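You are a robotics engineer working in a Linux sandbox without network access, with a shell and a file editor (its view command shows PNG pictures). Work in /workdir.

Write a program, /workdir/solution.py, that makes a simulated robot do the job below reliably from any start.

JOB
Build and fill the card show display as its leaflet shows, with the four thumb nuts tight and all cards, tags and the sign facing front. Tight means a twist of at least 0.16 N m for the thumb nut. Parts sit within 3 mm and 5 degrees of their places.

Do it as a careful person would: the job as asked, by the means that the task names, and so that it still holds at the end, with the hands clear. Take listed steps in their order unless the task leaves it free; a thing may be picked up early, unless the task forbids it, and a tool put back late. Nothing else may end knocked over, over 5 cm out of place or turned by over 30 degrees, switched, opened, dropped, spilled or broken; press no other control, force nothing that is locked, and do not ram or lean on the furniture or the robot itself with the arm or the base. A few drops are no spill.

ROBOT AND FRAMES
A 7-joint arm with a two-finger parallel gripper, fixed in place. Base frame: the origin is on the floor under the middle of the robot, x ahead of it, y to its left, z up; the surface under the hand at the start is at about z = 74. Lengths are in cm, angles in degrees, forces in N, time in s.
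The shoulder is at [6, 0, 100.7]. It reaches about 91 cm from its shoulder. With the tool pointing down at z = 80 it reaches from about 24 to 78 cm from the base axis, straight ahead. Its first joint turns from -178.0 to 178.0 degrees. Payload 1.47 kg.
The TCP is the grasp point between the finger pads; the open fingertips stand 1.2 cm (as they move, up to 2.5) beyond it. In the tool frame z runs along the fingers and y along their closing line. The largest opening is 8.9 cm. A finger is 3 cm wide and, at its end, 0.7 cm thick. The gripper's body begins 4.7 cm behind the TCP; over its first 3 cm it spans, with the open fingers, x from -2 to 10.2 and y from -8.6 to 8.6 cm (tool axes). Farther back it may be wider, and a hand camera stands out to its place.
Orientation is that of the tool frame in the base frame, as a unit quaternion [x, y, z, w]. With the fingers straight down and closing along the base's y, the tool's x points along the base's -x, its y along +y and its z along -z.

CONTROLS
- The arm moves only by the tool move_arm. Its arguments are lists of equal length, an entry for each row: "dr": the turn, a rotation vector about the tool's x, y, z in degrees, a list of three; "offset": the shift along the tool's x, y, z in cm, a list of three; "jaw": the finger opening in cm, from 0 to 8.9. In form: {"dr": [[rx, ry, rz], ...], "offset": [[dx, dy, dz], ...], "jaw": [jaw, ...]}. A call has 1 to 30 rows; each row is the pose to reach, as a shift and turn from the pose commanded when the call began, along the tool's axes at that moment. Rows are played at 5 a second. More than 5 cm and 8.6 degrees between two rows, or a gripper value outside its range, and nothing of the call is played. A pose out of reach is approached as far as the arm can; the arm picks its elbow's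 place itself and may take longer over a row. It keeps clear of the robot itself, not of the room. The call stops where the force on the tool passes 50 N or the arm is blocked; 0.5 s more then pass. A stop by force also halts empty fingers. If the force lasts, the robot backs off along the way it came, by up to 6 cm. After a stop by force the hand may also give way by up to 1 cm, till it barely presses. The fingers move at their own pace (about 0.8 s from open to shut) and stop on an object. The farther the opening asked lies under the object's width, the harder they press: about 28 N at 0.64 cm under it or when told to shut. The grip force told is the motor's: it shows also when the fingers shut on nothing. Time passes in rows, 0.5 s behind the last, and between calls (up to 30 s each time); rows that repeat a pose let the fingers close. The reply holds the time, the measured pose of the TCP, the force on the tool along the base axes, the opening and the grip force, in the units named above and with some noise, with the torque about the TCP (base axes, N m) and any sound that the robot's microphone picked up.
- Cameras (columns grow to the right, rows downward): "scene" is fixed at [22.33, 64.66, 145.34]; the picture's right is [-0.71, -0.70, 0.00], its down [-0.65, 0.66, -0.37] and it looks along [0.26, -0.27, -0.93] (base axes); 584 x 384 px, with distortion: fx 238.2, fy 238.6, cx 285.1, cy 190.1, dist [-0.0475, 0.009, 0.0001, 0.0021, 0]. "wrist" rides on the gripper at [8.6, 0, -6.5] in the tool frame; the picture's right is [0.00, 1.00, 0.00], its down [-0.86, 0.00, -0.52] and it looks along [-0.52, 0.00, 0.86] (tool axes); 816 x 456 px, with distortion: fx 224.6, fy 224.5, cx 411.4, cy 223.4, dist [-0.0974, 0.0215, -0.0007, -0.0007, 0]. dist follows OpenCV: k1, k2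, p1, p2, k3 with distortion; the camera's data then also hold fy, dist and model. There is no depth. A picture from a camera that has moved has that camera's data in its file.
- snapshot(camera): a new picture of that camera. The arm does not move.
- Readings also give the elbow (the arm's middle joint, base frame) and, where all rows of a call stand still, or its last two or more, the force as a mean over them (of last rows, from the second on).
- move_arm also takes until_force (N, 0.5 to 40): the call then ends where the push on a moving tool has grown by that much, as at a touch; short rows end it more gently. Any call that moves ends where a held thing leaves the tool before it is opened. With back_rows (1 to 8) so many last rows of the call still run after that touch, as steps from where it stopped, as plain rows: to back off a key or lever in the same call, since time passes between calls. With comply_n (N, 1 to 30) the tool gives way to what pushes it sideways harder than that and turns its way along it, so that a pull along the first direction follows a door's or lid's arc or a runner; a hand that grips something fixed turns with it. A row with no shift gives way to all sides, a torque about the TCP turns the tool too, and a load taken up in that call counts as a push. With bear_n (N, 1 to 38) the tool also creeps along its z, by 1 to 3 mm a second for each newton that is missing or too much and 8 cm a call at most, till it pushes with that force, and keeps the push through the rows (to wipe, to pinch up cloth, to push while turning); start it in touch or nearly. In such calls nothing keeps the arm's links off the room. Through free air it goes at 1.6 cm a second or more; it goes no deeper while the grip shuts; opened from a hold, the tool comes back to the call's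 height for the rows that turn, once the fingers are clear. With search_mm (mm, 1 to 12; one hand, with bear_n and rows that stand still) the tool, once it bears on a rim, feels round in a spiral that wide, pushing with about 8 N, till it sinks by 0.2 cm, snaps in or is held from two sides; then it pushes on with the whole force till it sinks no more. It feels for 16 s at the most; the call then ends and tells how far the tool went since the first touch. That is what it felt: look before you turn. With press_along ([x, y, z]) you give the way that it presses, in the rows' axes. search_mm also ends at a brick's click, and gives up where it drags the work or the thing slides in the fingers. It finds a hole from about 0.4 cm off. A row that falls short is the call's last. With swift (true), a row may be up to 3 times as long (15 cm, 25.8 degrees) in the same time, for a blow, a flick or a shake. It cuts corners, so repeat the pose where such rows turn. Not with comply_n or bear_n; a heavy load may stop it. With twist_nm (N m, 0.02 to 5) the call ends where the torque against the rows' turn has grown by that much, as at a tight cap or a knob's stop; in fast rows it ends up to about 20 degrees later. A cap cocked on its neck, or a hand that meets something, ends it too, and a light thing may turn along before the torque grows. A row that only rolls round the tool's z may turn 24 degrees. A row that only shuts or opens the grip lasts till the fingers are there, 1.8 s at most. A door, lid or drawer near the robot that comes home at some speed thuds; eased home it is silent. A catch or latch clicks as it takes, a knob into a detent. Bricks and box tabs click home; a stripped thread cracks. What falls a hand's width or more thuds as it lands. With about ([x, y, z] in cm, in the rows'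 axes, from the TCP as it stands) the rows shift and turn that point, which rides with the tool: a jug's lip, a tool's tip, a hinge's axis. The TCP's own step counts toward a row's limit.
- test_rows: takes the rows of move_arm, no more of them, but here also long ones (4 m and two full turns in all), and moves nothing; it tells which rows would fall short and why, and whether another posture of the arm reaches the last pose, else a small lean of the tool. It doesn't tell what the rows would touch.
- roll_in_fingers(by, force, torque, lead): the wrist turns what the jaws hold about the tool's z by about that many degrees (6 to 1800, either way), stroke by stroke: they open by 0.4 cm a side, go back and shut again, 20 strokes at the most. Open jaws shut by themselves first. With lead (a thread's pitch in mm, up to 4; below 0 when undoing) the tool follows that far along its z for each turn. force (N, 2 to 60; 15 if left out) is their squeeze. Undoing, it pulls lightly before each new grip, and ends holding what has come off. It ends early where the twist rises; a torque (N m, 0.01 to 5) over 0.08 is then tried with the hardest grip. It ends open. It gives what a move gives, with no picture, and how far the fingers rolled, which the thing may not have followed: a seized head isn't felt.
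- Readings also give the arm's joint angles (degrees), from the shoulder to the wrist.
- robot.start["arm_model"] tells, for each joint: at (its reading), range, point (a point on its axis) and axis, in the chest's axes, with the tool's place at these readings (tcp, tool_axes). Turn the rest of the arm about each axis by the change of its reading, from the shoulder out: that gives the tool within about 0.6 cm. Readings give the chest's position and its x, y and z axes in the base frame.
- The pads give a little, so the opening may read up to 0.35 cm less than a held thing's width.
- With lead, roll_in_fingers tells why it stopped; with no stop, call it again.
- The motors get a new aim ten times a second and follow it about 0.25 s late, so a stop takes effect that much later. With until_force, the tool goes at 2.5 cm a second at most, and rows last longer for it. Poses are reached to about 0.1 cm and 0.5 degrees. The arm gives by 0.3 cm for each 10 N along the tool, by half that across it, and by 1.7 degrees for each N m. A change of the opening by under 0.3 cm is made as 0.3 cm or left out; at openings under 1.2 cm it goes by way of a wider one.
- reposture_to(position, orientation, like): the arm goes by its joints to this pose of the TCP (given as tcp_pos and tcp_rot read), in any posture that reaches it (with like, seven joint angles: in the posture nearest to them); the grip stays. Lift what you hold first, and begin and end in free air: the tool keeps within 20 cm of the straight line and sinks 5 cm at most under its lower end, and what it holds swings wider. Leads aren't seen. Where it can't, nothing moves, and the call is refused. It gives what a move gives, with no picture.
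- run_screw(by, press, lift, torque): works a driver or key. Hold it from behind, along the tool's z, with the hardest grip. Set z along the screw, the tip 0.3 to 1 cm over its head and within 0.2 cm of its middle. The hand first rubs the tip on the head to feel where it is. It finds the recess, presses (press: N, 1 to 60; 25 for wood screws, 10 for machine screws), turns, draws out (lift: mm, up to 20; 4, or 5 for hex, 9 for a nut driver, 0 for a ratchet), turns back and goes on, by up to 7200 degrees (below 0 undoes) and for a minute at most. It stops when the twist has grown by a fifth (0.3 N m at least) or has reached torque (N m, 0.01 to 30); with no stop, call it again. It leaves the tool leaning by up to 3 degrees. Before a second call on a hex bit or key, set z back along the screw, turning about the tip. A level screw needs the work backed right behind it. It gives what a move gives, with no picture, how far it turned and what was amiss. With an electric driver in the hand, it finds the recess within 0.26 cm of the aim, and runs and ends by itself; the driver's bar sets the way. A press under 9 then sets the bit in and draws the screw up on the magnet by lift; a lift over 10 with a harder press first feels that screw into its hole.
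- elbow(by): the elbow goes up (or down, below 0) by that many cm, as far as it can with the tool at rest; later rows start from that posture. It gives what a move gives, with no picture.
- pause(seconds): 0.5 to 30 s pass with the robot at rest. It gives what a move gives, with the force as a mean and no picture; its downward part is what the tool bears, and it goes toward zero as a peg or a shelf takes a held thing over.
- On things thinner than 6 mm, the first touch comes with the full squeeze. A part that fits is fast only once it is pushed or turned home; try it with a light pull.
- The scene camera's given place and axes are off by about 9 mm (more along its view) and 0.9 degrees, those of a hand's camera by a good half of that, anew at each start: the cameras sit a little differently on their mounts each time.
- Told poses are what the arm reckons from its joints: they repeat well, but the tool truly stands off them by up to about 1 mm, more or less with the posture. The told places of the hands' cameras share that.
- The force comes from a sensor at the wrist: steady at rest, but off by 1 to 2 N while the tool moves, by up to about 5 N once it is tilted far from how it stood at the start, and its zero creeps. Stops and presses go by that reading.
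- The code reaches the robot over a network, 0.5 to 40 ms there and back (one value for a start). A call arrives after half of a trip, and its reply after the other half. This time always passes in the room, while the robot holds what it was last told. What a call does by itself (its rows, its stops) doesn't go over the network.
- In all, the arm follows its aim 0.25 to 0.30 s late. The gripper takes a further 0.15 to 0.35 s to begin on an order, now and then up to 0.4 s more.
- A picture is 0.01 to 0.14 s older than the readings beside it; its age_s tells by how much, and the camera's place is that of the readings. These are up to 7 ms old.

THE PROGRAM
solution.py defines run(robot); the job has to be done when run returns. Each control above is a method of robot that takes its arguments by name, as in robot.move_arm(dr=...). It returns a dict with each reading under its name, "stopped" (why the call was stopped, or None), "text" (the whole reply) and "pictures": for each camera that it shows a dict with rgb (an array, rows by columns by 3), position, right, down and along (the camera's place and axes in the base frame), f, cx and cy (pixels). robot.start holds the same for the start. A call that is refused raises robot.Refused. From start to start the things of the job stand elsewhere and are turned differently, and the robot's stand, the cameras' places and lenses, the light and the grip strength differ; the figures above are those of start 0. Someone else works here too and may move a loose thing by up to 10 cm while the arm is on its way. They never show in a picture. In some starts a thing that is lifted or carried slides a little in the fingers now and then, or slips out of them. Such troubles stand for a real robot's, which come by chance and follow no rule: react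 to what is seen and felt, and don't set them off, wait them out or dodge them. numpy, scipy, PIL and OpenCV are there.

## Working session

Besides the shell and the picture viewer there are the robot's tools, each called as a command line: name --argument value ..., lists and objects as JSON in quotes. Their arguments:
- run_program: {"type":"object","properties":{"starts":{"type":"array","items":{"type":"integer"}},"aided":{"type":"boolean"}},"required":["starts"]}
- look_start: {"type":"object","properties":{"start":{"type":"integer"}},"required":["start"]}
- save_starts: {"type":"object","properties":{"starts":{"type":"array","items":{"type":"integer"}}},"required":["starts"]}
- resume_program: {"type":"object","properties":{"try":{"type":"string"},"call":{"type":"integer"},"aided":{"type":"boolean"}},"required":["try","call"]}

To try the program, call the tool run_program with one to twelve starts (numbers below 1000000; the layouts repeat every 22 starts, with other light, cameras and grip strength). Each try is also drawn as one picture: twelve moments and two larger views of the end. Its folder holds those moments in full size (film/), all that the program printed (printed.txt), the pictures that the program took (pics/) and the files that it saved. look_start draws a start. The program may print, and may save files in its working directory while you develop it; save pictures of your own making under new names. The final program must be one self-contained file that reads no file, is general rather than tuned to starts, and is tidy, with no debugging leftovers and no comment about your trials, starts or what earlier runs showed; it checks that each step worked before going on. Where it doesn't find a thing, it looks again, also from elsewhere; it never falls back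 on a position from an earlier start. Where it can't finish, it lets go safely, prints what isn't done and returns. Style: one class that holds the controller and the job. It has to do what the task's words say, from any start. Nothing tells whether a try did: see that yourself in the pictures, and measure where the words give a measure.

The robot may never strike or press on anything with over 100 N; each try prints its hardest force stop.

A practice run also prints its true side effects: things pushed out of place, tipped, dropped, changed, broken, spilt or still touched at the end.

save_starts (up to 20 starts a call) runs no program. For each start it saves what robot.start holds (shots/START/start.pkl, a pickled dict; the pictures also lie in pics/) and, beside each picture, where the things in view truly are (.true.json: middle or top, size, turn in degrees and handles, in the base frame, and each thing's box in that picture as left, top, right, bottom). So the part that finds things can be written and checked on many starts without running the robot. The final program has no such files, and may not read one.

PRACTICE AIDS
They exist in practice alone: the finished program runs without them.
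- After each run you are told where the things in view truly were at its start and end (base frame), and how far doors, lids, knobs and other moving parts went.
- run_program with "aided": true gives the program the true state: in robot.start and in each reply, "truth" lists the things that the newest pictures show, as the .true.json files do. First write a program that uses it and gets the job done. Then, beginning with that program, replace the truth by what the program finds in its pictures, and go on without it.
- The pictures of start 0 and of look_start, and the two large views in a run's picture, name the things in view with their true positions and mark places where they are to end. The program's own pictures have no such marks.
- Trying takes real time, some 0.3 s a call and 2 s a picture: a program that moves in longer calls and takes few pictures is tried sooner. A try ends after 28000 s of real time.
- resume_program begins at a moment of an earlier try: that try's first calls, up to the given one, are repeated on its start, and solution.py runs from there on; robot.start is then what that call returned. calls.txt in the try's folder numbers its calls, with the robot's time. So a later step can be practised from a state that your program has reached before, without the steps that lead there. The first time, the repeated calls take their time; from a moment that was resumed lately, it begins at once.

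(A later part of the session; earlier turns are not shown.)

```bash
cd /workdir; cat src/50_find.py
```

```text
    # ------------------------------------------------------------------ finding things

    def overhead(self, bearing, distance=50.0):
        return self.hand(self.around(bearing, distance, SURVEY_HEIGHT), bearing + 180.0, 25.0)

    def survey(self, shift=0.0):
        """Pictures of the whole table from above."""
        views = []
        for bearing in (25.0, 70.0, -20.0):
            self.travel(self.overhead(bearing + shift, 50.0 - abs(shift) / 3.0))
            views.append(self.look())
        return views

    def best_view(self, thing, views):
        return max(views, key=lambda view: len(self.seen_edges(thing, view)[0])
                   / norm(self.camera(view)[:3, 3] - thing.pose[:3, 3]))

    def holder_slots(self, kind):
        """The tray whose holders take a kind of part, and the parts' poses on it."""
        return ("kit tray" if kind == "side" else "card tray",
                [self.pose(x, y, TRAY_TOP, 90.0 * (kind == "side")) for x, y in HOLDERS.get(kind, [])])

    def stock(self, station):
        """The parts that stand in a tray's holders at first."""
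        return [self.new_thing(kind, station.pose @ slot) for kind in HOLDERS
                for tray, slots in [self.holder_slots(kind)] for slot in slots if tray == station.kind]

    def locate(self, whole, views, middle, radius):
        """The pose of the plinth or a tray with all it carries, or None."""
        found = []

        def weigh(pose):
            whole.pose = pose
            view = self.best_view(whole, views)
            self.settle(whole, [view], 0.9)
            found.append((self.fit(whole, [view], (0.5, 0.5, 0.5, 0.7, 0.7, 2.0)), len(found), whole.pose))

        others = [self.named[kind] for kind in STATIONS if kind in self.named and kind != whole.kind]
        for pose in self.spots(whole.shape, self.table, views, middle, radius, range(0, 360, 4), 0.4, 6):
            if all(norm(pose[:2, 3] - other.pose[:2, 3]) > 18.0 for other in others):
                weigh(pose)
                weigh(pose @ self.pose(yaw=180.0))
        if found and whole.kind == "card tray":
            likeliest = max(found)[2]
            for slots in (-2, -1, 1, 2):
                weigh(likeliest @ self.pose(y=4.6 * slots))
        self.log("station", whole.kind, np.sort([f[0] for f in found])[::-1][:5])
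        if not found or max(found)[0] < (0.7 if len(whole.members) == 1 else 0.5):
            return None
        return self.level(max(found)[2], self.table)

    def search(self, station):
        """Finds the plinth or a tray anew, first close by where it was and then farther out."""
        self.log("SEARCH", station.name)
        point = station.pose[:3, 3]
        for radius, distance, turns in ((14.0, 32.0, (-60.0, 60.0)), (30.0, 38.0, (0.0, 120.0, -120.0))):
            views = [self.view_of(point, distance, turn, 10.0) for turn in turns]
            pose = self.locate(self.group(station, self.carried(station)), views, point, radius)
            if pose is not None:
                return self.relocate(station, pose)
        raise RuntimeError(f"the {station.name} can't be found")

    def level(self, pose, height):
        return self.pose(*pose[:2, 3], height, self.yaw_of(pose))

    def find_leaflet(self, views):
        """The leaflet leans back behind the work; it matters as an obstacle."""
        trays = [self.named[kind].pose for kind in ("card tray", "kit tray")]
        middle, row = (trays[0][:3, 3] + trays[1][:3, 3]) / 2, trays[1][:3, 3] - trays[0][:3, 3]
        behind = self.pose(*middle, np.degrees(np.arctan2(row[1], row[0]))) @ self.pose(y=17.0)
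        for shift in (0.0, 20.0, -20.0):
            views = views + (self.survey(shift) if shift else [])
            leaflet = self.new_thing("leaflet", behind @ self.pose(roll=-LEAFLET_LEAN))
            self.sweep(leaflet, views, (24.0, 14.0, 0, 0, 0, 24.0), (49, 29, 1, 1, 1, 17), behind, 2.5)
            foot = self.level(leaflet.pose, self.table)
            self.sweep(leaflet, views, (1.5, 1.5, 0, 0, 0, 3.0), (11, 11, 1, 1, 1, 7), foot)
            if self.fit(leaflet, views, (1.0, 1.0, 0.3, 3.0, 0.3, 2.0), foot) > 0.35:
                break
        self.log("leaflet", self.support(leaflet, views), self.between(behind, leaflet.pose))
        return leaflet

    def vantage(self, point, distance, turn=0.0, tilt=20.0):
        """A free tool pose whose camera looks at point; with turn 0 it faces the robot."""
        tool = self.hand(point, self.bearing(self.pose(*point)) + 180.0 + turn, tilt)
        camera = tool @ self.mount
        tool = self.within_reach(self.shifted(tool, point - distance * camera[:3, 2] - camera[:3, 3]))
        while self.distance(tool) < 26.0 or self.stretch(tool) < ARM_FOLD:
            tool = self.shifted(tool, 0.05 * (tool[:3, 3] - self.shoulder) * [1.0, 1.0, 0.0])
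        while tool[2, 3] < SURVEY_HEIGHT and self.clearance([tool], self.jaw, self.load())[0] < 3.0:
            tool = self.within_reach(self.shifted(tool, Z))
        return tool

    def view_of(self, point, distance, turn=0.0, tilt=20.0):
        self.travel(self.vantage(point, distance, turn, tilt))
        return self.look()

    def foreseen(self, tool):
        """A stand-in for the view from a tool pose, to tell what it would show."""
        return SimpleNamespace(**{**vars(self.view), "told": tool @ self.mount, "tool": tool, "opening": self.jaw})

    def sights(self, thing, count):
        """Pictures of a thing from some directions, all different, that show much of it."""
        point, options = self.carry(thing.pose, thing.shape.boxes.mean((0, 1))), []
        for turn, tilt in itertools.product(range(-135, 136, 15), (0.0, 25.0)):
            tool = self.vantage(point, 17.0 + SIZES[thing.kind][2] / 2, turn, tilt)
            view = self.foreseen(tool)
            sight = view.told[:3, 3] - point
            options.append((len(self.seen_edges(thing, view)[0]) / norm(sight), turn, sight / norm(sight), tool))
        chosen = []
        for option in sorted(options, key=lambda option: -option[0]):
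            if len(chosen) < count and all(norm(option[2] - other[2]) > 0.3 for other in chosen):
                chosen.append(option)
        views = []
        for *_, tool in sorted(chosen, key=lambda option: option[1]):
            self.travel(tool)
            views.append(self.look())
        return views

    def calibrate(self, overviews):
        """Finds how the camera sits on its mount, from views of the plinth from all sides."""
        plinth, spread = self.named["plinth"], (1.0, 1.0, 0.05, 0.1, 0.1, 2.0)
        for _ in range(3):
            views = [self.view_of(plinth.pose[:3, 3], *angle) for angle in (
                (24.0, -125.0, 15.0), (21.0, -45.0, 0.0), (27.0, 45.0, 32.0), (22.0, 125.0, 10.0))]
            self.mount_error = np.eye(4)
            self.settle(plinth, views[-1:], 1.5)
            plinth.pose = self.level(plinth.pose, self.table)
            self.fit(plinth, views, spread, radii=(12.0, 8.0, 5.0, 3.0, 2.0, 1.5), calibrate=True)
            self.fit(plinth, views + overviews, spread, radii=(4.0, 4.0, 3.0, 2.0, 1.5, 1.5), calibrate=True)
            supports = [self.support(plinth, [view]) for view in views + [self.best_view(plinth, overviews)]]
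            self.log("calibrate", np.array(supports), self.between(np.eye(4), self.mount_error), plinth.pose[:3, 3])
            if np.median(supports) > 0.75 and min(supports) > 0.5:
                self.table = plinth.pose[2, 3]
                for thing in self.standing(plinth):
                    thing.pose = self.shifted(thing.pose, (self.table - TABLE) * Z)
                return
            self.search(plinth)
            overviews = self.survey()
        raise RuntimeError("the camera can't be calibrated on the plinth")

    def is_new(self, part, known):
        """Whether a part that is seen is other than all of some known things: its core lies in none."""
        alike = [(thing.shape.boxes, thing.pose) for thing in known if thing.kind == part.kind]
        core = (part.shape.boxes + part.shape.boxes.mean(1, keepdims=True)) / 2
        return not alike or self.gaps([part.pose], [(core, np.eye(4))], alike)[0] > 0.0

    def loose_parts(self, kind, views, middle, radius, count, roll=0.0):
        """The rails or nuts that lie about middle, rolled over that far, best first."""
        lying, found = self.stood(kind, roll=roll), []
        shape = self.joined([(self.shapes[kind], lying)])
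        turns, cell = (range(0, 180, 3), 0.3) if kind == "rail" else ([0.0], 0.15)
        for foot in (self.table + TRAY_TOP, self.table):
            for pose in self.spots(shape, foot, views, middle, radius, turns, cell, 2 * count + 2):
                thing = self.new_thing(kind, pose @ lying)
                found.append((self.refit(thing, views, rough=True), len(found), thing))
        parts = []
        self.log("loose", kind, np.sort([f[0] for f in found])[::-1][:12])
        for support, _, thing in sorted(found, reverse=True):
            if kind == "nut" and abs(thing.pose[2, 3] - self.ground(thing.pose)) > 0.4:
                continue
            if support > 0.55 and self.is_new(thing, parts + self.standing()):
                parts.append(thing)
        return parts[:count]

    def ground(self, pose):
        """The height of the tray or the table under a pose."""
        for kind in ("kit tray", "card tray"):
            if (np.abs(self.between(self.named[kind].pose, pose)[:2]) < (12.0, 15.0)).all():
                return self.table + TRAY_TOP
        return self.table

    def refit(self, thing, views, rough=False):
        """Fits a loose part anew; a rail may lie askew on the tray's rim."""
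        if thing.kind == "rail" and thing.carrier is None:
            top = thing.pose @ self.pose(z=2.2)
            if rough:
                self.sweep(thing, views, (0.6, 0.6, 0.6, 0, 3.0, 2.0), (5, 7, 5, 1, 5, 5), top)
                self.sweep(thing, views, (0, 0.2, 0.2, 15.0, 0, 0), (1, 5, 5, 11, 1, 1), thing.pose @ self.pose(z=2.2))
            return self.fit(thing, views, (0.4, 0.4, 0.3, 5.0, 1.5, 2.0) if rough else (0.3, 0.3, 0.1, 1.0, 0.3, 1.0),
                            radii=(3.0, 2.5, 1.5, 1.5))
        if thing.kind == "rail" or thing.kind == "nut" and thing.pose[2, 2] > 0.99:
            return self.settle(thing, views, 0.6 if rough else 0.3, 0.0 if thing.kind == "nut" else 2.0)
        return self.fit(thing, views, (0.1, 0.1, 0.03, 0.3, 0.3, 1.0),
                        self.pose(*self.carry(thing.pose, self.weight_point(thing))))

    def colour(self, thing, views):
        """The colour along a card's or a tag's top and upper rim."""
        length, thickness, height = SIZES[thing.kind]
        points = self.carry(thing.pose, np.array([(x * length, y * thickness, height - drop)
                                                  for x in np.linspace(-0.4, 0.4, 9)
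                                                  for y, drop in ((0.0, 0.0), (-0.5, 0.2))]))
        return np.median(np.vstack([self.sample(view.image, self.project(view, points[None]))[0]
                                    for view in views]), axis=0)

    def name_by_colour(self, views):
        for kind in ("card", "tag"):
            parts = [t for t in self.things if t.kind == kind]
            names = [name for name in COLOURS if name.endswith(kind)]
            seen, known = np.array([self.colour(p, views) for p in parts]), np.array([COLOURS[n] for n in names])
            for i, j in zip(*linear_sum_assignment(norm(self.hue(seen)[:, None] - self.hue(known), axis=2))):
                parts[i].name = names[j]
            self.log("colours", [p.name for p in parts])

    def take_stock(self, kind):
        """Looks at a tray from close by."""
        tray = self.named[kind]
        for _ in range(3):
            views = [self.view_of(tray.pose[:3, 3] + 3.0 * Z, 31.0, turn, 10.0) for turn in (-65.0, 65.0)]
            if self.align(tray, views, 1.2):
                return views
            self.search(tray)
        raise RuntimeError(f"the {kind} isn't where it is seen")

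    def align(self, station, views, slack=0.45):
        """Refits the plinth or a tray with what stands firm on it; tells whether it is where it was."""
        self.relocate(station, self.level(station.pose, self.table))
        whole = self.group(station, [part for part in self.carried(station)
                                     if station.kind != "plinth" or part.kind in ("side", "rail", "nut")])
        self.settle(whole, views, slack, 2.0)
        support = self.fit(whole, views, (0.2, 0.2, 0.1, 0.1, 0.1, 1.0), radii=(1.5, 1.5))
        self.log("  align", station.name, support, self.support(whole, views, True), self.between(station.pose, whole.pose))
        if support > 0.45:
            self.relocate(station, whole.pose)
        return support > 0.45

    def explore(self):
        """Finds the plinth, the trays and every part."""
        self.things, self.named, self.table, self.mount_error = [], {}, TABLE, np.eye(4)
        self.unwind(25.0)
        for shift in (0.0, 20.0, -20.0):
            views = self.survey(shift)
            for kind in [kind for kind in STATIONS if kind not in self.named]:
                station = self.new_thing(kind, np.eye(4))
                station.pose = self.locate(self.group(station, self.stock(station)), views,
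                                           self.around(30.0, 28.0, 0.0), 72.0)
                if station.pose is not None:
                    self.add_thing(station, kind)
            if len(self.named) == 3:
                break
        else:
            raise RuntimeError("the plinth and the two trays weren't all found")
        for kind in ("card tray", "kit tray"):
            for part in self.stock(self.named[kind]):
                self.add_thing(part).carrier = self.named[kind]
        self.add_thing(self.find_leaflet(views))
        self.calibrate(views)
        self.name_by_colour(self.take_stock("card tray"))
        views = self.take_stock("kit tray")
        for kind, count in (("rail", 2), ("nut", 4)):
            for part in self.loose_parts(kind, views, self.named["kit tray"].pose[:3, 3], 24.0, count):
                self.add_thing(part)
                self.log(kind, self.support(part, views), self.between(self.named["kit tray"].pose, part.pose), part.pose[:3, 3])
```

```bash
cd /workdir; cat src/55_lost.py
```

```text
    # ------------------------------------------------------------------ finding a part that fell

    @staticmethod
    def hue(colours):
        """Colours without their brightness."""
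        logs = np.log(np.asarray(colours, np.float32) + 20.0)
        return logs - logs.mean(-1, keepdims=True)

    def clues(self, part, view):
        """A view's edge field and how like the part's each pixel's colour is, known things left out."""
        colour = COLOURS[part.kind if part.kind in COLOURS else part.name]
        unlike = (norm(self.hue(view.image) - self.hue(colour), axis=2) / (0.09 + 0.2 * norm(self.hue(colour)))) ** 2
        unlike += (np.log((view.image.mean(2) + 20.0) / (np.mean(colour) + 20.0)) / 0.8) ** 2
        alike, strange = np.exp(-unlike / 2).astype(np.float32), np.ones(unlike.shape, np.float32)
        for thing in self.standing() + [self.fingers(view)]:
            _, pixels, normals, _ = self.seen_edges(thing, view)
            along = 4.0 * normals[:, ::-1] * [-1.0, 1.0]
            cv2.polylines(strange, list(np.rint(np.stack([pixels - along, pixels + along], 1)).astype(np.int32)),
                          False, 0.25, 2)
            if len(pixels) and thing.shape is part.shape and part.kind not in FLAT:
                cv2.fillConvexPoly(alike, cv2.convexHull(np.rint(pixels).astype(np.int32)), 0.0)
        return np.dstack([self.edge_field(view.image, view.faint, 0.5) * strange[..., None], alike])

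    def heights(self, points, part, cell=0.2):
        """The height of whatever, other than a part, is known to lie under each of some points."""
        low = points.reshape(-1, 3).min(0)[:2]
        cells = np.rint((points[..., :2] - low) / cell).astype(int)
        chart = np.full(cells.reshape(-1, 2).max(0)[::-1] + 1, self.table, np.float32)
        signs = np.array(list(itertools.product((-1.0, 1.0), repeat=3)))
        boxes = self.solids([(t.shape.boxes, t.pose) for t in self.standing(part) if t.kind != "leaflet"])
        corners = [middle + (signs * half) @ axes.T for middle, axes, half in zip(*boxes)]
        for box in sorted(corners, key=lambda box: box[:, 2].max()):
            outline = cv2.convexHull(np.rint((box[:, :2] - low) / cell).astype(np.int32))
            cv2.fillConvexPoly(chart, outline, float(box[:, 2].max()))
        return chart[cells[..., 1], cells[..., 0]]

    def guesses(self, part, near, spread, count):
        """Random poses in which a part may have come to rest near a pose; most parts fall over their foot."""
        dice, middle = self.dice, self.weight_point(part)
        rolls = np.choose(dice.integers(4, size=count), [
            dice.normal(0.0, 12.0, count), dice.uniform(-180.0, 180.0, count),
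            dice.normal(95.0, 15.0, count), dice.normal(-95.0, 15.0, count)])
        if part.kind in LYING:
            rolls = dice.choice(LYING[part.kind], count) + dice.normal(0.0, 8.0, count) * (part.kind == "rail")
        wild = dice.random((2, count)) < (1.0 if part.kind == "nut" else 0.25)
        yaws = self.yaw_of(near) + np.where(wild[0], dice.uniform(-180.0, 180.0, count),
                                                 dice.normal(0.0, 6.0, count))
        pitches = dice.normal(0.0, 3.0, count) * (1.0 + 3.0 * wild[1]) * (part.kind != "nut")
        poses = np.tile(np.eye(4), (count, 1, 1))
        poses[:, :3, :3] = Rotation.from_euler("ZYX", np.c_[yaws, pitches, rolls], degrees=True).as_matrix()
        poses[:, :3, 3] = self.carry(near, middle) - poses[:, :3, :3] @ middle
        poses[:, :2, 3] += dice.normal(0.0, spread, (count, 2)) * dice.choice((0.3, 1.0), (count, 1))
        outline = part.shape.edges[::1 + len(part.shape.edges) // 50, :3]
        points = outline @ poses[:, :3, :3].transpose(0, 2, 1) + poses[:, None, :3, 3]
        sunk = (np.abs(rolls) < 12.0) * dice.uniform(-0.7, 1.3, count).clip(0.0, 1.0)
        poses[:, 2, 3] += (self.heights(points, part) - points[..., 2]).max(1) - sunk * HOLDER_DEPTH.get(part.kind, 0.0)
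        return poses

    def likeness(self, part, poses, views, fields, samples):
        """How well each of many poses of a part meets the edge fields of some views."""
        edges = part.shape.edges[self.dice.permutation(len(part.shape.edges))[:samples]].astype(np.float32)
        scores = []
        for some in np.array_split(poses, 1 + len(poses) // 4000):
            turns = some[:, :3, :3].transpose(0, 2, 1)
            points, along = edges[:, :3] @ turns + some[:, None, :3, 3], edges[:, 3:6] @ turns
            inner = points - 0.17 * (edges[:, 6:9] + edges[:, 9:12]) @ turns
            found = total = 0.0
            for view, field in zip(views, fields):
                camera = self.camera(view)
                sight = (turns @ (camera[:3, 3] - some[:, :3, 3])[..., None])[..., 0]
                facing = np.maximum(*(sight @ edges[:, face].T for face in (slice(6, 9), slice(9, 12)))) > 0.0
                local, run = (points - camera[:3, 3]) @ camera[:3, :3], along @ camera[:3, :3]
                u, v = (run[..., i] * local[..., 2] - local[..., i] * run[..., 2] for i in (0, 1))
                seen = self.sample(field, self.project(view, points))
                edge = (seen[..., 0] * (v * v - u * u) - seen[..., 1] * 2 * u * v) / (u * u + v * v + 1e-6)
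                alike = self.sample(field, self.project(view, inner))[..., 2]
                found += (facing * (edge * (0.25 + 0.75 * alike) + (0.5 if part.kind == "nut" else 0.1) * alike)).sum(1)
                total += facing.sum(1)
            scores.append(found / np.maximum(total, 1))
        return np.concatenate(scores)

    def likely_poses(self, part, views, clues, spread):
        """The best few of many guessed poses, each of which has climbed toward the pictures."""
        poses, middle = [part.pose[None], self.guesses(part, part.pose, spread, 60000)], self.weight_point(part)
        if part.kind == "rail":
            poses += [self.guesses(part, spot, 1.5, 5000) for spot in self.spots(
                part.shape, self.table + 1.5, views, part.pose[:3, 3], 3.0 * spread, range(0, 180, 3), 0.3, 6)]
        poses = np.vstack(poses)
        freedom = np.repeat([1.0, 140.0 / max(SIZES[part.kind])], 3)
        if part.kind == "nut":
            freedom[2:5] = 0.0
        for blur, keep, brood, step in ((3.0, 1500, 1, 0.0), (2.5, 600, 14, 0.35), (2.0, 250, 24, 0.25),
                                        (1.5, 100, 40, 0.15), (1.0, 60, 60, 0.1), (1.0, 30, 60, 0.05)):
            fields = [cv2.GaussianBlur(field, (0, 0), blur) for field in clues]
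            steps = self.dice.normal(0.0, step, (len(poses), brood, 6)) * freedom
            steps[:, 0] = 0.0
            moves = self.twists(steps.reshape(-1, 6)).reshape(-1, brood, 4, 4)
            places = (poses[:, :3, :3] @ middle + poses[:, :3, 3])[:, None] + steps[..., :3]
            poses = moves @ poses[:, None]
            poses[..., :3, 3] = places - poses[..., :3, :3] @ middle
            scores = self.likeness(part, poses.reshape(-1, 4, 4), views, fields, 80 if step else 40).reshape(-1, brood)
            order = np.argsort(-scores.max(1))
            best = order, scores.argmax(1)[order]
            sorts = np.rint(np.c_[places[best] / 0.7, 2.5 * poses[best][:, :3, 2]])
            first = np.sort(np.unique(sorts, axis=0, return_index=True)[1])[:keep]
            poses = poses[best][first]
        return list(poses)

    def likeliest(self, part, views, spread, hints):
        """The score, the support and a stand-in at the pose that the pictures bear out best."""
        clues, found = [self.clues(part, view) for view in views], []
        fields = [cv2.GaussianBlur(field, (0, 0), 1.0) for field in clues]
        middle, tilt = self.weight_point(part), 2.5 if part.kind == "nut" else 5.0
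        for pose in hints + [part.pose] + self.likely_poses(part, views, clues, spread):
            probe = self.probe(part)
            probe.pose = pose
            support = self.fit(probe, views, (0.3, 0.3, 0.2, tilt, tilt, 6.0),
                               self.pose(*self.carry(pose, middle)), (3.0, 2.0, 1.5, 1.5))
            if self.is_new(probe, self.standing()):
                score = support + self.likeness(part, probe.pose[None], views, fields, 200)[0]
                found.append((score + 0.03 * probe.pose[2, 2], support, probe))
        self.log("  likeliest", *["%.2f/%.2f/%d" % (f[0], f[1], np.degrees(np.arccos(f[2].pose[2, 2]))) for f in sorted(found, key=lambda f: -f[0])[:5]])
        return max(found, key=lambda option: option[0], default=(0.0, 0.0, part))

    def bedded(self, part, pose):
        """The pose, tipped a little till the part rests on what lies under it, if that is near."""
        middle, outline = self.weight_point(part), part.shape.edges[:, :3]
        levers = np.array([norm(np.cross(axis, outline - middle), axis=1).max() for axis in (X, Y, Z)])
        tips = self.dice.normal(0.0, 0.2, (3000, 3)) * self.dice.random((3000, 1))
        turns = Rotation.from_rotvec((tips / levers) @ pose[:3, :3].T * [1.0, 1.0, 0.0]).as_matrix() @ pose[:3, :3]
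        points = self.carry(pose, middle) + (outline - middle) @ turns.transpose(0, 2, 1)
        rises = (self.heights(points, part, 0.1) - points[..., 2]).max(1)
        best = np.argmin(rises + 0.15 * norm(tips, axis=1))
        if abs(rises[best]) > 0.3:
            return pose
        bedded = np.eye(4)
        bedded[:3] = np.c_[turns[best], self.carry(pose, middle) - turns[best] @ middle + rises[best] * Z]
        return bedded

    def face(self, part, view):
        """Of the face that a flat part shows: its pixels and how well they show, by level, and 1 for the back."""
        length, thickness, height = SIZES[part.kind]
        sight = self.carry(inv(part.pose), self.camera(view)[:3, 3]) - height / 2 * Z
        points = self.carry(part.pose, np.stack(np.broadcast_arrays(
            np.linspace(-0.35, 0.35, 40) * length, np.sign(sight[1]) * thickness / 2, LEVELS[:, None] * height), -1))
        pixels = self.project(view, points)
        shown = ~self.hidden(view, points[:, ::3].reshape(-1, 3), part).reshape(len(LEVELS), -1).any(1)
        shown &= ((pixels > 0.0) & (pixels < view.image.shape[1::-1])).all((1, 2))
        return pixels, shown * (sight[1] / norm(sight) * min(1.0, 25.0 / norm(sight))) ** 2, int(sight[1] > 0.0)

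    def face_views(self, part):
        """A picture of each face of a flat part that stands, from where it shows best."""
        point, options, views = self.carry(part.pose, self.weight_point(part)), ([], []), []
        for turn, tilt in itertools.product(range(-150, 151, 15), (0.0, -15.0)):
            tool = self.vantage(point, 17.0 + SIZES[part.kind][2] / 2, turn, tilt)
            _, shown, back = self.face(part, self.foreseen(tool))
            if self.posture(tool) is not None:
                options[back].append((shown @ LEVELS ** 2, tool))
        for some in filter(None, options):
            self.travel(max(some, key=lambda option: option[0])[1])
            views.append(self.look())
        return views

    def misprint(self, probe, view):
        """How badly a rail's slots, or the print on a flat part's face, agree with its pose."""
        if probe.kind == "rail":
            return (0.4 - self.support(probe, [view])) * len(self.seen_edges(probe, view)[0])
        pixels, shown, back = self.face(probe, view)
        logs = np.log(self.sample(view.image, pixels) + 20.0)
        grey = logs.mean(2)
        ink = np.minimum(1.0, (grey - cv2.blur(grey, (15, 1))).std(1) / 0.09)
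        printed, tinted = (1.0 * (low < LEVELS) * (LEVELS < high)
                           for low, high in (PRINT[probe.kind][back], CARD_TINT[back]))
        miss = (shown * (ink - printed) ** 2).mean()
        if probe.kind == "card":
            dye = np.log(np.add(COLOURS[probe.name], 20.0) / (PAPER + 20.0))
            tint = logs.mean(1) @ dye / norm(dye)
            borders = np.minimum(shown[3:], shown[:-3]) * (tinted[3:] - tinted[:-3])
            miss -= borders @ np.tanh((tint[3:] - tint[:-3]) / 0.25) / 12.0
        return miss

    def turned_right(self, part, pose, views):
        """Of the poses with the same outline, the one that print and former pose speak for, and any doubt of it."""
        if part.kind == "nut":
            return pose @ self.pose(yaw=np.degrees(np.arctan2(-pose[2, 0], pose[2, 1]))), False
        if part.kind == "side":
            return pose, False
        middle, options = self.pose(z=SIZES[part.kind][2] / 2), []
        for yaw, roll in itertools.product((0.0, 180.0), repeat=2):
            probe = self.probe(part)
            probe.pose = pose @ middle @ self.pose(yaw=yaw, roll=roll) @ inv(middle)
            kept = (probe.pose[:3, :3] * part.pose[:3, :3]).sum(0)
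            miss = sum(self.misprint(probe, view) for view in views) - 0.3 * (kept.min() > 0.85 and not part.doubtful)
            options.append((miss - kept @ (0.01, 0.0, 0.005), probe.pose))
        self.log("  print", part.doubtful, np.array([option[0] for option in options]))
        best, second, *_ = sorted(options, key=lambda option: option[0])
        return best[1], part.kind in FLAT and second[0] - best[0] < 0.2

    def free_slots(self, kind, part):
        """The tray with a kind's holders, and the slots in it that hold nothing but this part."""
        name, slots = self.holder_slots(kind)
        tray = self.named[name]
        return tray, [slot for slot in slots
                      if all(norm((tray.pose @ slot - t.pose)[:3, 3]) > 1.5 for t in self.standing(part))]

    def sits_in(self, part, seat):
        x, y, z = self.between(seat, part.pose)[:3]
        along, up = (seat[:3, :3].T @ part.pose[:3, axis] for axis in (0, 2))
        return (np.hypot(x, y) < 0.4 and -0.4 < z < HOME.get(part.kind, 0.3) and up[2] > 0.985
                and (part.kind == "nut" or along[0] > 0.998))

    def recount(self, views, point):
        """Makes sure of the loose rails and nuts near a point, which a falling part may have pushed."""
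        for kind in ("rail", "nut"):
            near = [t for t in self.standing() if t.kind == kind and t.carrier is None
                    and norm(t.pose[:2, 3] - point[:2]) < 8.0 + SIZES[kind][0] / 2]
            gone = [t for t in near if self.support(t, views) < 0.5 and not self.update(t, views, rough=True)]
            self.things = [t for t in self.things if all(t is not other for other in gone)]
            for part in self.loose_parts(kind, views, point, 24.0, len(gone)) if gone else ():
                self.log("  recount", kind, self.chk(part))
                self.add_thing(part)

    def find_lost(self, step):
        """Finds the part that isn't where it was: in its seat, in a holder or wherever it fell."""
        part, finds, self.jaw = self.lost, [], OPEN
        point = np.r_[part.pose[:2, 3], self.table + 1.0 + SIZES[part.kind][2] / 2]
        self.log("LOST", part.name or part.kind, point)
        for distance, spread, turns in ((26.0, 5.0, (-110.0, 0.0, 110.0)), (40.0, 14.0, (-135.0, -45.0, 45.0, 135.0))):
            views = [self.view_of(point, distance, turn, 10.0) for turn in turns]
            for station in map(self.named.get, STATIONS):
                if norm(station.pose[:2, 3] - point[:2]) < 22.0 and not self.align(station, views, 1.2):
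                    self.search(station)
            self.recount(views, point)
            tray, slots = self.free_slots(part.kind, part)
            hints = [self.seat(step)] + [tray.pose @ slot for slot in slots]
            for roll in {"rail": LYING["rail"], "nut": (0.0,)}.get(part.kind, ()):
                hints += [t.pose for t in self.loose_parts(part.kind, views, point, 12.0 + 2.0 * spread, 1, roll)]
            *_, probe = self.likeliest(part, views, spread, hints)
            close = self.sights(probe, 3)
            finds.append((*self.likeliest(probe, close, 0.7, hints), close + views))
            if finds[-1][0] > 0.98:
                break
        score, support, probe, views = max(finds, key=lambda find: find[0])
        if score < 0.8 or support < 0.5:
            raise RuntimeError("it can't be found")
        part.pose, part.doubtful = self.turned_right(part, self.bedded(part, probe.pose), views)
        if part.doubtful and abs(part.pose[2, 1]) < 0.7:
            part.pose, part.doubtful = self.turned_right(part, part.pose, views + self.face_views(part))
        part.name, part.carrier, self.lost = None if part.kind in COLOURS else part.name, None, None
        self.log("  found", support, int(np.degrees(np.arccos(part.pose[2, 2]))), self.chk(part))
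        for slot, yaw in itertools.product(slots, (0.0, 180.0)):
            if self.sits_in(part, tray.pose @ slot @ self.pose(yaw=yaw)):
                part.pose, part.carrier = tray.pose @ slot @ self.pose(yaw=yaw), tray
        if any(self.sits_in(part, seat) for seat in self.twins(part.kind, self.seat(step))):
            self.take_as_placed(part, step)
```

```bash
cd /workdir; cat src/65_detour.py src/70_job.py src/90_run.py
```

```text
    # ------------------------------------------------------------------ detours
    # A part that no usual grasp takes to its seat is first set down elsewhere, turned as needed.

    def odd_grasps(self, part):
        """Ways to hold a part between any two opposite faces, at any angle."""
        low, high = np.array(CORES.get(part.kind, part.shape.boxes[0]))
        own, grasps = [(part.shape.boxes, np.eye(4))], []
        pad = np.stack(np.meshgrid(np.arange(-1.475, 1.5, 0.05), 0.0, np.arange(-2.975, 0.0, 0.05)), -1).reshape(-1, 3)
        for axis in GRIP_AXES[part.kind]:
            width, (closing, first, second) = (high - low)[axis], np.roll(np.eye(3), -axis, axis=0)
            ticks = [(a - 0.7, a + 0.06, b - 0.06, b + 0.7) if b - a < 1.6 else np.linspace(a + 0.3, b - 0.3, 7)
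                     for a, b in zip(low, high)]
            ticks[axis] = [(low + high)[axis] / 2]
            opening = np.clip(width + 0.9, 1.8, OPEN)
            hands = [[(self.hand_boxes(gap), self.pose(z=-back))] for gap, back in ((width + 0.1, 0.0), (opening, 2.5))]
            for angle, corner, side in itertools.product(np.radians(range(0, 360, 15)), itertools.product(*ticks),
                                                         (1.5, -1.5)):
                tips, ahead = np.eye(4), np.cos(angle) * first + np.sin(angle) * second
                tips[:3] = np.c_[np.cross(closing, ahead), closing, ahead, corner + side * np.cross(closing, ahead)]
                points = self.carry(tips, pad)
                touched = points[((points > low) & (points < high)).all(1)]
                if len(touched) < 16 or part.kind == "nut" and np.ptp(touched[:, 1]) < 0.85:
                    continue
                lever = norm(touched.mean(0) - self.weight_point(part))
                if part.kind == "rail" and lever > 4.0:
                    continue
                cost = 6.0 + 20.0 / np.sqrt(len(touched)) + 0.4 * lever
                poses = [tips @ self.pose(z=-self.fingertip(width), yaw=yaw) for yaw in (0.0, 180.0)]
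                grasps += [SimpleNamespace(cost=cost, pose=pose, width=width, opening=opening) for pose in poses
                           if all(self.gaps([pose], hand, own)[0] > 0.02 for hand in hands)]
        return grasps

    def free_spots(self, tray, part):
        """The two places on a tray with the most room for a part."""
        grid = np.stack(np.meshgrid(np.arange(-12.5, 12.6, 0.5), np.arange(-15.5, 15.6, 0.5), TRAY_TOP), -1)[:, :, 0]
        bare = np.abs(self.heights(self.carry(tray.pose, grid), part) - self.table - TRAY_TOP) < 0.3
        room, spots = cv2.distanceTransform(bare.astype(np.uint8), cv2.DIST_L2, 5), []
        for _ in range(2):
            spots.append(grid.reshape(-1, 3)[room.argmax()])
            room[norm(grid - spots[-1], axis=2) < 7.0] = 0.0
        return spots

    def rests(self, part):
        """Where a part can be left: on which tray, in which pose there, and how deep in a slot."""
        rests = []
        slot_kinds = [(part.kind, 0.0)] + [("tag", 90.0), ("tag", -90.0)] * (part.kind == "sign")
        for (kind, pitch), yaw in itertools.product(slot_kinds, (0.0, 180.0)):
            tray, slots = self.free_slots(kind, part)
            rests += [SimpleNamespace(tray=tray, pose=slot @ self.stood(part.kind, yaw=yaw, pitch=pitch),
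                                      depth=HOLDER_DEPTH[kind]) for slot in slots]
        rolls = {"nut": (0.0, 90.0), "rail": (0.0,)}.get(part.kind, (90.0, -90.0))
        for tray in map(self.named.get, STATIONS[1:]):
            for spot, roll, yaw in itertools.product(self.free_spots(tray, part), rolls, range(0, 360, 45)):
                pose = self.pose(*spot + 0.3 * (part.kind == "nut") * Z) @ self.stood(part.kind, yaw=yaw, roll=roll)
                lifted = self.shifted(tray.pose @ pose, 0.7 * Z)
                if self.room(part, [lifted])[0] > 0.5:
                    rests.append(SimpleNamespace(tray=tray, pose=pose, depth=0.0))
        return rests

    @staticmethod
    def quarters(part):
        """By how many quarter turns a part lies rolled over."""
        return round(np.degrees(np.arctan2(*part.pose[2, 1:3])) / 90.0)

    def drags(self, part):
        """Where the shut fingers can drag a part that lies low and level, and their pose on it."""
        quarters = self.quarters(part)
        height = SIZES[part.kind][2 - quarters % 2]
        if height > 2.3 or np.abs(part.pose[2, 1:3]).max() < 0.8:
            return []
        middle, outline = self.weight_point(part), part.shape.edges[:, :3]
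        point, yaw = self.carry(part.pose, middle), self.yaw_of(part.pose)
        level = self.pose(yaw=yaw, roll=90.0 * quarters)
        level = self.shifted(level, point - self.carry(level, middle))
        tools = [self.hand(point + height / 2 * Z, yaw + heading, tilt) @ self.pose(z=-self.fingertip(0.0))
                 for heading in range(0, 360, 90) for tilt in (0.0, 20.0)]
        strains = [self.strain(self.shifted(tool, 0.6 * Z), part, 0.0) + 5.0 * abs(tool[2, 0]) for tool in tools]
        drags = []
        for heading, length in itertools.product(range(0, 360, 45), (1.0, 1.5, 2.0, 2.5, 3.5, 5.0)):
            shift = length * self.pose(yaw=yaw + heading)[:3, 0]
            ground = self.heights(self.carry(level, outline) + shift, part)
            drop = (ground.max() + height / 2 - point[2]) * Z
            way = [self.shifted(level, share * shift + drop + 0.1 * Z) for share in np.linspace(0.0, 1.0, 8)]
            gaps = self.room(part, way)
            if drop[2] < 0.1 and (ground > ground.max() - 0.05).mean() > 0.7 and np.diff(gaps).min() > -0.02:
                cost, best = min((strain + self.strain(self.shifted(tool, shift + drop + 0.6 * Z), part, 0.0), number)
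                                 for number, (strain, tool) in enumerate(zip(strains, tools)))
                drags.append(SimpleNamespace(cost=25.0 + cost, pose=self.shifted(level, shift + drop),
                                             tool=tools[best], shift=shift))
        return drags

    def drag(self, part, way):
        """Drags a lying part into the open with the shut fingers."""
        self.jaw = 0.0
        self.travel(self.shifted(way.tool, 3.0 * Z))
        if not self.slide(-4.0 * Z, 0.1, until_force=3.0):
            raise RuntimeError("it isn't felt where it is seen")
        self.slide(way.shift, 0.25, bear_n=3.5)
        self.log("  dragged", self.between(self.shifted(way.tool, way.shift), self.tool()), *self.fm())
        self.slide(3.0 * Z, 1.0)
        part.pose, self.lost = way.pose, part

    def lean_costs(self, tools):
        """A rough cost of many tool poses, from how they lean; infinite near the table."""
        lean, roll = self.lean(tools), np.degrees(np.abs(tools[..., 2, 1]))
        boxes = self.hand_boxes(OPEN)[[0, 1, -3, -1]]
        boxes[:2, :, 1] = 0.0
        upward = tools[..., 2, None, None, :3]
        lowest = tools[..., 2, 3] + (upward * boxes).min(-2).sum(-1).min(-1)
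        possible = (lean < 76.0) & (roll < 35.0) & (lowest > self.table)
        return np.where(possible, (lean / 30.0) ** 2 + (roll / 12.0) ** 2, np.inf)

    def has_room(self, part, pose, grasp):
        """Whether the open hand gets to a part at some pose, and away again."""
        tools = [self.shifted(pose @ grasp.pose, 0.08 * Z) @ self.pose(z=-back) for back in (0.0, 3.0, 7.0)]
        return (self.clearance(tools, grasp.opening, but=[part]) > (0.1, 0.3, 0.3)).all()

    def detour_strain(self, part, pose, grasp):
        if not self.has_room(part, pose, grasp):
            return np.inf
        return self.strain(self.shifted(pose @ grasp.pose, 0.08 * Z), part, grasp.opening, grasp.width)

    @staticmethod
    def cheapest_chain(costs, fees, finish):
        """Pairs of place and grasp, taking and leaving in turn, from a start to a rest with a finish.

        The first rows of costs are the rests, one for each finish; the others are the starts.
        """
        rests, arrivals, value = len(finish), [], finish
        for _ in range(3):
            arrivals.append(costs[:rests] + value[:, None])
            departures = (costs + arrivals[-1].min(0) + fees).min(1)
            value = np.minimum(finish, departures[:rests])
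        place, chain = rests + departures[rests:].argmin(), []
        for arrival in arrivals[::-1] if np.isfinite(departures[place]) else ():
            onward = costs[place] + arrival.min(0) + fees
            if chain and finish[place] <= onward.min():
                break
            chain += [(place, onward.argmin()), (arrival[:, onward.argmin()].argmin(), onward.argmin())]
            place = chain[-1][0]
        return chain

    def plan_detour(self, part, seats):
        """The start, first grasp and first rest (None for a seat) of the cheapest chain to a seat.

        Strains are worked out only for the chain that looks best, till one holds up or none is left.
        """
        grasps, rests = self.grasps(part.kind) + self.odd_grasps(part), self.rests(part)
        starts = [SimpleNamespace(cost=0.0, pose=pose, tool=None) for pose in self.twins(part.kind, part.pose)[::3]]
        starts += self.drags(part)
        poses = [rest.tray.pose @ rest.pose for rest in rests]
        finish = np.array([self.best_grasp(part, seats, pose)[0] for pose in poses] + [0.0] * len(seats))
        poses = np.array(poses + seats + [start.pose for start in starts])
        costs = self.lean_costs(poses[:, None] @ np.array([grasp.pose for grasp in grasps])) + 2.0
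        costs[len(rests):len(finish)] += [15.0 if grasp.width == SIZES[part.kind][1] else np.inf for grasp in grasps]
        costs[len(finish):] += [[start.cost] for start in starts]
        fees = np.array([grasp.cost for grasp in grasps]) + 10.0 + self.dice.random(len(grasps))
        checked, letdowns = set(), np.zeros(len(poses))
        while len(finish) and (chain := self.cheapest_chain(costs, fees, finish)):
            if checked.issuperset(chain):
                self.log("  plan", len(checked), *["%d:%.1f+%.0f w%.1f l%d" % (p, costs[p, g], fees[g], grasps[g].width, np.degrees(np.arcsin((poses[p] @ grasps[g].pose)[2, 0]))) for p, g in chain], finish[chain[-1][0]])
                (start, grasp), (rest, _) = chain[:2]
                return starts[start - len(finish)], grasps[grasp], rests[rest] if rest < len(rests) else None
            for place, grasp in set(chain) - checked:
                checked.add((place, grasp))
                costs[place, grasp] += self.detour_strain(part, poses[place], grasps[grasp]) - 2.0
                letdowns[place] += np.isinf(costs[place, grasp])
                if np.isinf(costs[place, grasp]) and letdowns[place] == 20:
                    costs[place] = [cost if np.isfinite(cost) and self.has_room(part, poses[place], other) else np.inf
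                                    for cost, other in zip(costs[place], grasps)]
        return None

    def make_room(self, fallen):
        """Picks up the nearest part in a holder that has a free slot farther from a fallen one."""
        point = self.carry(fallen.pose, self.weight_point(fallen))
        stock = [t for t in self.standing(fallen) if t.carrier is self.named["card tray"]]
        for part in sorted(stock, key=lambda t: norm(t.pose[:3, 3] - point)):
            tray, slots = self.free_slots(part.kind, part)
            depth, distance = HOLDER_DEPTH[part.kind], norm(part.pose[:3, 3] - point)
            for slot in sorted(slots, key=lambda slot: -norm((tray.pose @ slot)[:3, 3] - point)):
                pose, grasp = tray.pose @ slot, self.best_grasp(part, [tray.pose @ slot])[1]
                free = self.room(part, [self.shifted(pose, (depth + 0.5) * Z)])[0] > 0.3
                if distance < min(15.0, norm(pose[:3, 3] - point) - 1.0) and free and grasp is not None:
                    self.log("  make room", part.name, slot[:3, 3])
                    self.detour = SimpleNamespace(tray=tray, pose=slot, depth=depth)
                    return self.pick(part, grasp)
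        raise RuntimeError("it can't be grasped where it is")

    def plan_tipping(self, rail):
        """A start, a grasp and a rest past the tipping point that roll a rail onward, or None."""
        quarters = self.quarters(rail)
        lying, tray = self.stood("rail", roll=90.0 * quarters), self.named["kit tray"]
        width, height = SIZES["rail"][1:][::(-1) ** abs(quarters)]
        grasps = [SimpleNamespace(cost=abs(x), width=width, opening=width + 1.0, pose=inv(lying)
                                  @ self.hand((x, 0.0, height - 1.1 + self.fingertip(width)), heading))
                  for x in (0.0, 2.5, -2.5) for heading in (0.0, 180.0)]
        for grasp in grasps:
            grasp.cost += self.detour_strain(rail, rail.pose, grasp)
        line, options = np.outer(np.linspace(-14.0, 14.0, 15), X), []
        for way, yaw, x in itertools.product({1: (-1.0,), -1: (1.0,)}.get(quarters, (1.0, -1.0)),
                                             (90.0, -90.0), np.arange(-11.5, 11.6, 0.5)):
            edge = self.pose(x, yaw=yaw)
            edge[2, 3] = self.heights(self.carry(tray.pose @ edge, line), rail).max() - tray.pose[2, 3]
            tilted, fallen = (edge @ self.pose(roll=way * angle) @ self.pose(y=way * width / 2) @ lying
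                              for angle in (np.degrees(np.arctan2(width, height)) + 7.0, 90.0))
            ends = [self.shifted(tray.pose @ pose, 0.6 * Z) for pose in (tilted, fallen)]
            if edge[2, 3] < 2.2 and self.room(rail, ends).min() > 0.4:
                under = self.heights(self.carry(tray.pose @ edge, line - way * (height / 2 + 0.7) * Y), rail)
                fee = 5.0 * (edge[2, 3] - TRAY_TOP) + 10.0 * (under.max() < tray.pose[2, 3] + edge[2, 3] - 0.3)
                options += [(grasp.cost + fee + self.detour_strain(rail, tray.pose @ tilted, grasp), grasp, tilted)
                            for grasp in sorted(grasps, key=lambda grasp: grasp.cost)[:3]]
        cost, grasp, pose = min(options, key=lambda option: option[0], default=(np.inf, None, None))
        if np.isinf(cost):
            return None
        self.log("  tipping", quarters, cost, self.between(np.eye(4), pose), sum(np.isfinite(o[0]) for o in options))
        return SimpleNamespace(pose=rail.pose, tool=None), grasp, SimpleNamespace(tray=tray, pose=pose, depth=0.0)

    def put(self, rest):
        """Sets the held part down on a rest; where it has come to lie is then to be seen."""
        seat = self.hover(lambda: rest.tray.pose @ rest.pose, rest.tray, rest.depth)
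        if rest.depth:
            self.slot_in(seat, rest.depth, rest.depth - 0.5)
        elif not self.slide(-5.0 * Z, 0.1, until_force=3.0):
            raise RuntimeError("the tray isn't felt")
        self.drop_hold()

    # ------------------------------------------------------------------ the job

    def take_as_placed(self, part, step):
        self.named[step[0]], part.name, part.carrier, part.pose = part, step[0], self.named[step[2]], self.seat(step)
        part.loose = part.kind in FLAT + ("nut",)

    def place(self, step):
        """Puts the held part in its seat and lets go."""
        part, kind = self.held, step[1]
        seat = self.hover(lambda: self.seat(step), self.named[step[2]], ENTRY[kind])
        if kind == "nut":
            self.start_nut(seat)
        elif kind == "rail":
            self.set_rail(seat)
        else:
            self.slot_in(seat, ENTRY[kind])
        self.take_as_placed(part, step)
        if kind in FLAT:
            foot = self.between(part.pose, self.tool() @ self.grip)[1]
            part.pose = part.pose @ self.pose(y=np.clip(0.0, foot - PLAY / 2, foot + PLAY / 2))
        self.release(part, self.width)

    def in_the_way(self, part):
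        """Whether a loose part has come to lie on the plinth or on another part."""
        height = self.carry(part.pose, self.weight_point(part))[2] - self.ground(part.pose)
        on_plinth = (np.abs(self.between(self.named["plinth"].pose, part.pose)[:2]) < (15.0, 10.0)).all()
        return part.carrier is None and (on_plinth or height > 2.0)

    def fetch(self, step):
        """Picks a step's part up, for its seat or else for a detour."""
        name, kind = step[:2]
        if np.abs(self.now["joint angles"])[[2, 4]].max() > 60.0:
            self.unwind(self.bearing(self.tool()))
        seats = [] if kind == "nut" else self.twins(kind, self.seat(step))
        parts = [t for t in self.things if t.kind == kind and t.name in (None, name)]
        if not parts:
            self.lost = self.add_thing(self.new_thing(kind, self.named["kit tray"].pose))
            return
        parts.sort(key=lambda part: (not self.in_the_way(part), self.best_grasp(part, seats)[0]))
        for part in parts:
            grasp, self.detour = self.best_grasp(part, seats)[1], None
            if grasp is not None:
                return self.pick(part, grasp)
            rolled = kind == "rail" and part.pose[2, 2] < 0.7
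            plan = self.plan_tipping(part) if rolled else self.plan_detour(part, seats)
            if plan is not None:
                start, grasp, self.detour = plan
                if start.tool is not None:
                    return self.drag(part, start)
                part.pose = start.pose
                return self.pick(part, grasp)
        self.make_room(parts[0])

    def attempt(self, step):
        """Takes a step on from wherever it stands."""
        for _ in range(20):
            if self.lost is not None:
                self.find_lost(step)
            elif step[0] in self.named:
                part = self.named[step[0]]
                if part.kind == "nut" and part.loose:
                    self.tighten(part)
                return self.inspect(part)
            elif self.held is None:
                self.fetch(step)
            elif self.detour is None:
                self.place(step)
            else:
                self.put(self.detour)
        raise RuntimeError("it doesn't come to stand right")

    def back_off(self):
        """Frees the hand after something went wrong."""
        if self.held is not None:
            return self.draw_out(4.0)
        if self.lost is None:
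            self.set_jaw(min(OPEN, self.opening() + 1.2 * (self.jaw == 0.0)))
        self.move(self.within_reach(self.shifted(self.tool(), 4.0 * Z)), 1.0)

    def persist(self, task, action):
        """Carries out an action; where it goes wrong, backs off and takes it up again."""
        for tries in range(10):
            try:
                if tries:
                    self.back_off()
                return action()
            except TROUBLES as trouble:
                self.log("RETRY", str(trouble) if type(trouble) is RuntimeError else traceback.format_exc(), self.trouble())
                reason = trouble
        raise RuntimeError(f"{task}, {reason}")

    def do(self, step):
        self.log("STEP", step[0])
        self.persist(f"at the {step[0]}", lambda: self.attempt(step))

    def look_over(self):
        """Checks the cards, the tags and the sign again, till a round finds nothing to set right."""
        for _ in range(4):
            self.disturbed = False
            for step in reversed(STEPS):
                if step[1] in FLAT:
                    self.do(step)
            if not self.disturbed:
                return

    def let_go(self):
        """Sets down what the hand holds: on the handiest rest, or else right where it is."""
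        part = self.held
        grasp = SimpleNamespace(pose=inv(self.grip), width=self.width, opening=min(OPEN, self.width + 1.0))
        rests = sorted(self.rests(part), key=lambda rest: self.detour_strain(part, rest.tray.pose @ rest.pose, grasp))
        for rest in rests[:2]:
            with contextlib.suppress(*TROUBLES):
                if self.held is not None:
                    self.put(rest)
        if self.held is not None:
            self.slide((self.table - self.aim[2, 3]) * Z, 0.3, until_force=3.0)
            self.drop_hold()

    def run(self):
        """Takes the leaflet's steps, looks the filled display over and stands clear."""
        try:
            self.persist("while looking round", self.explore)
            for step in STEPS:
                self.do(step)
            self.look_over()
        except RuntimeError as trouble:
            print(f"Stopped: {trouble}.")
        undone = [name for name, *_ in STEPS if name not in self.named or self.named[name].loose]
        print(f"Not done: {', '.join(undone)}." if undone else "The display is built and filled.")
        with contextlib.suppress(*TROUBLES):
            if self.held is not None:
                self.let_go()
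        with contextlib.suppress(*TROUBLES):
            self.unwind(25.0)


def run(robot):
    DisplayBuilder(robot).run()
```

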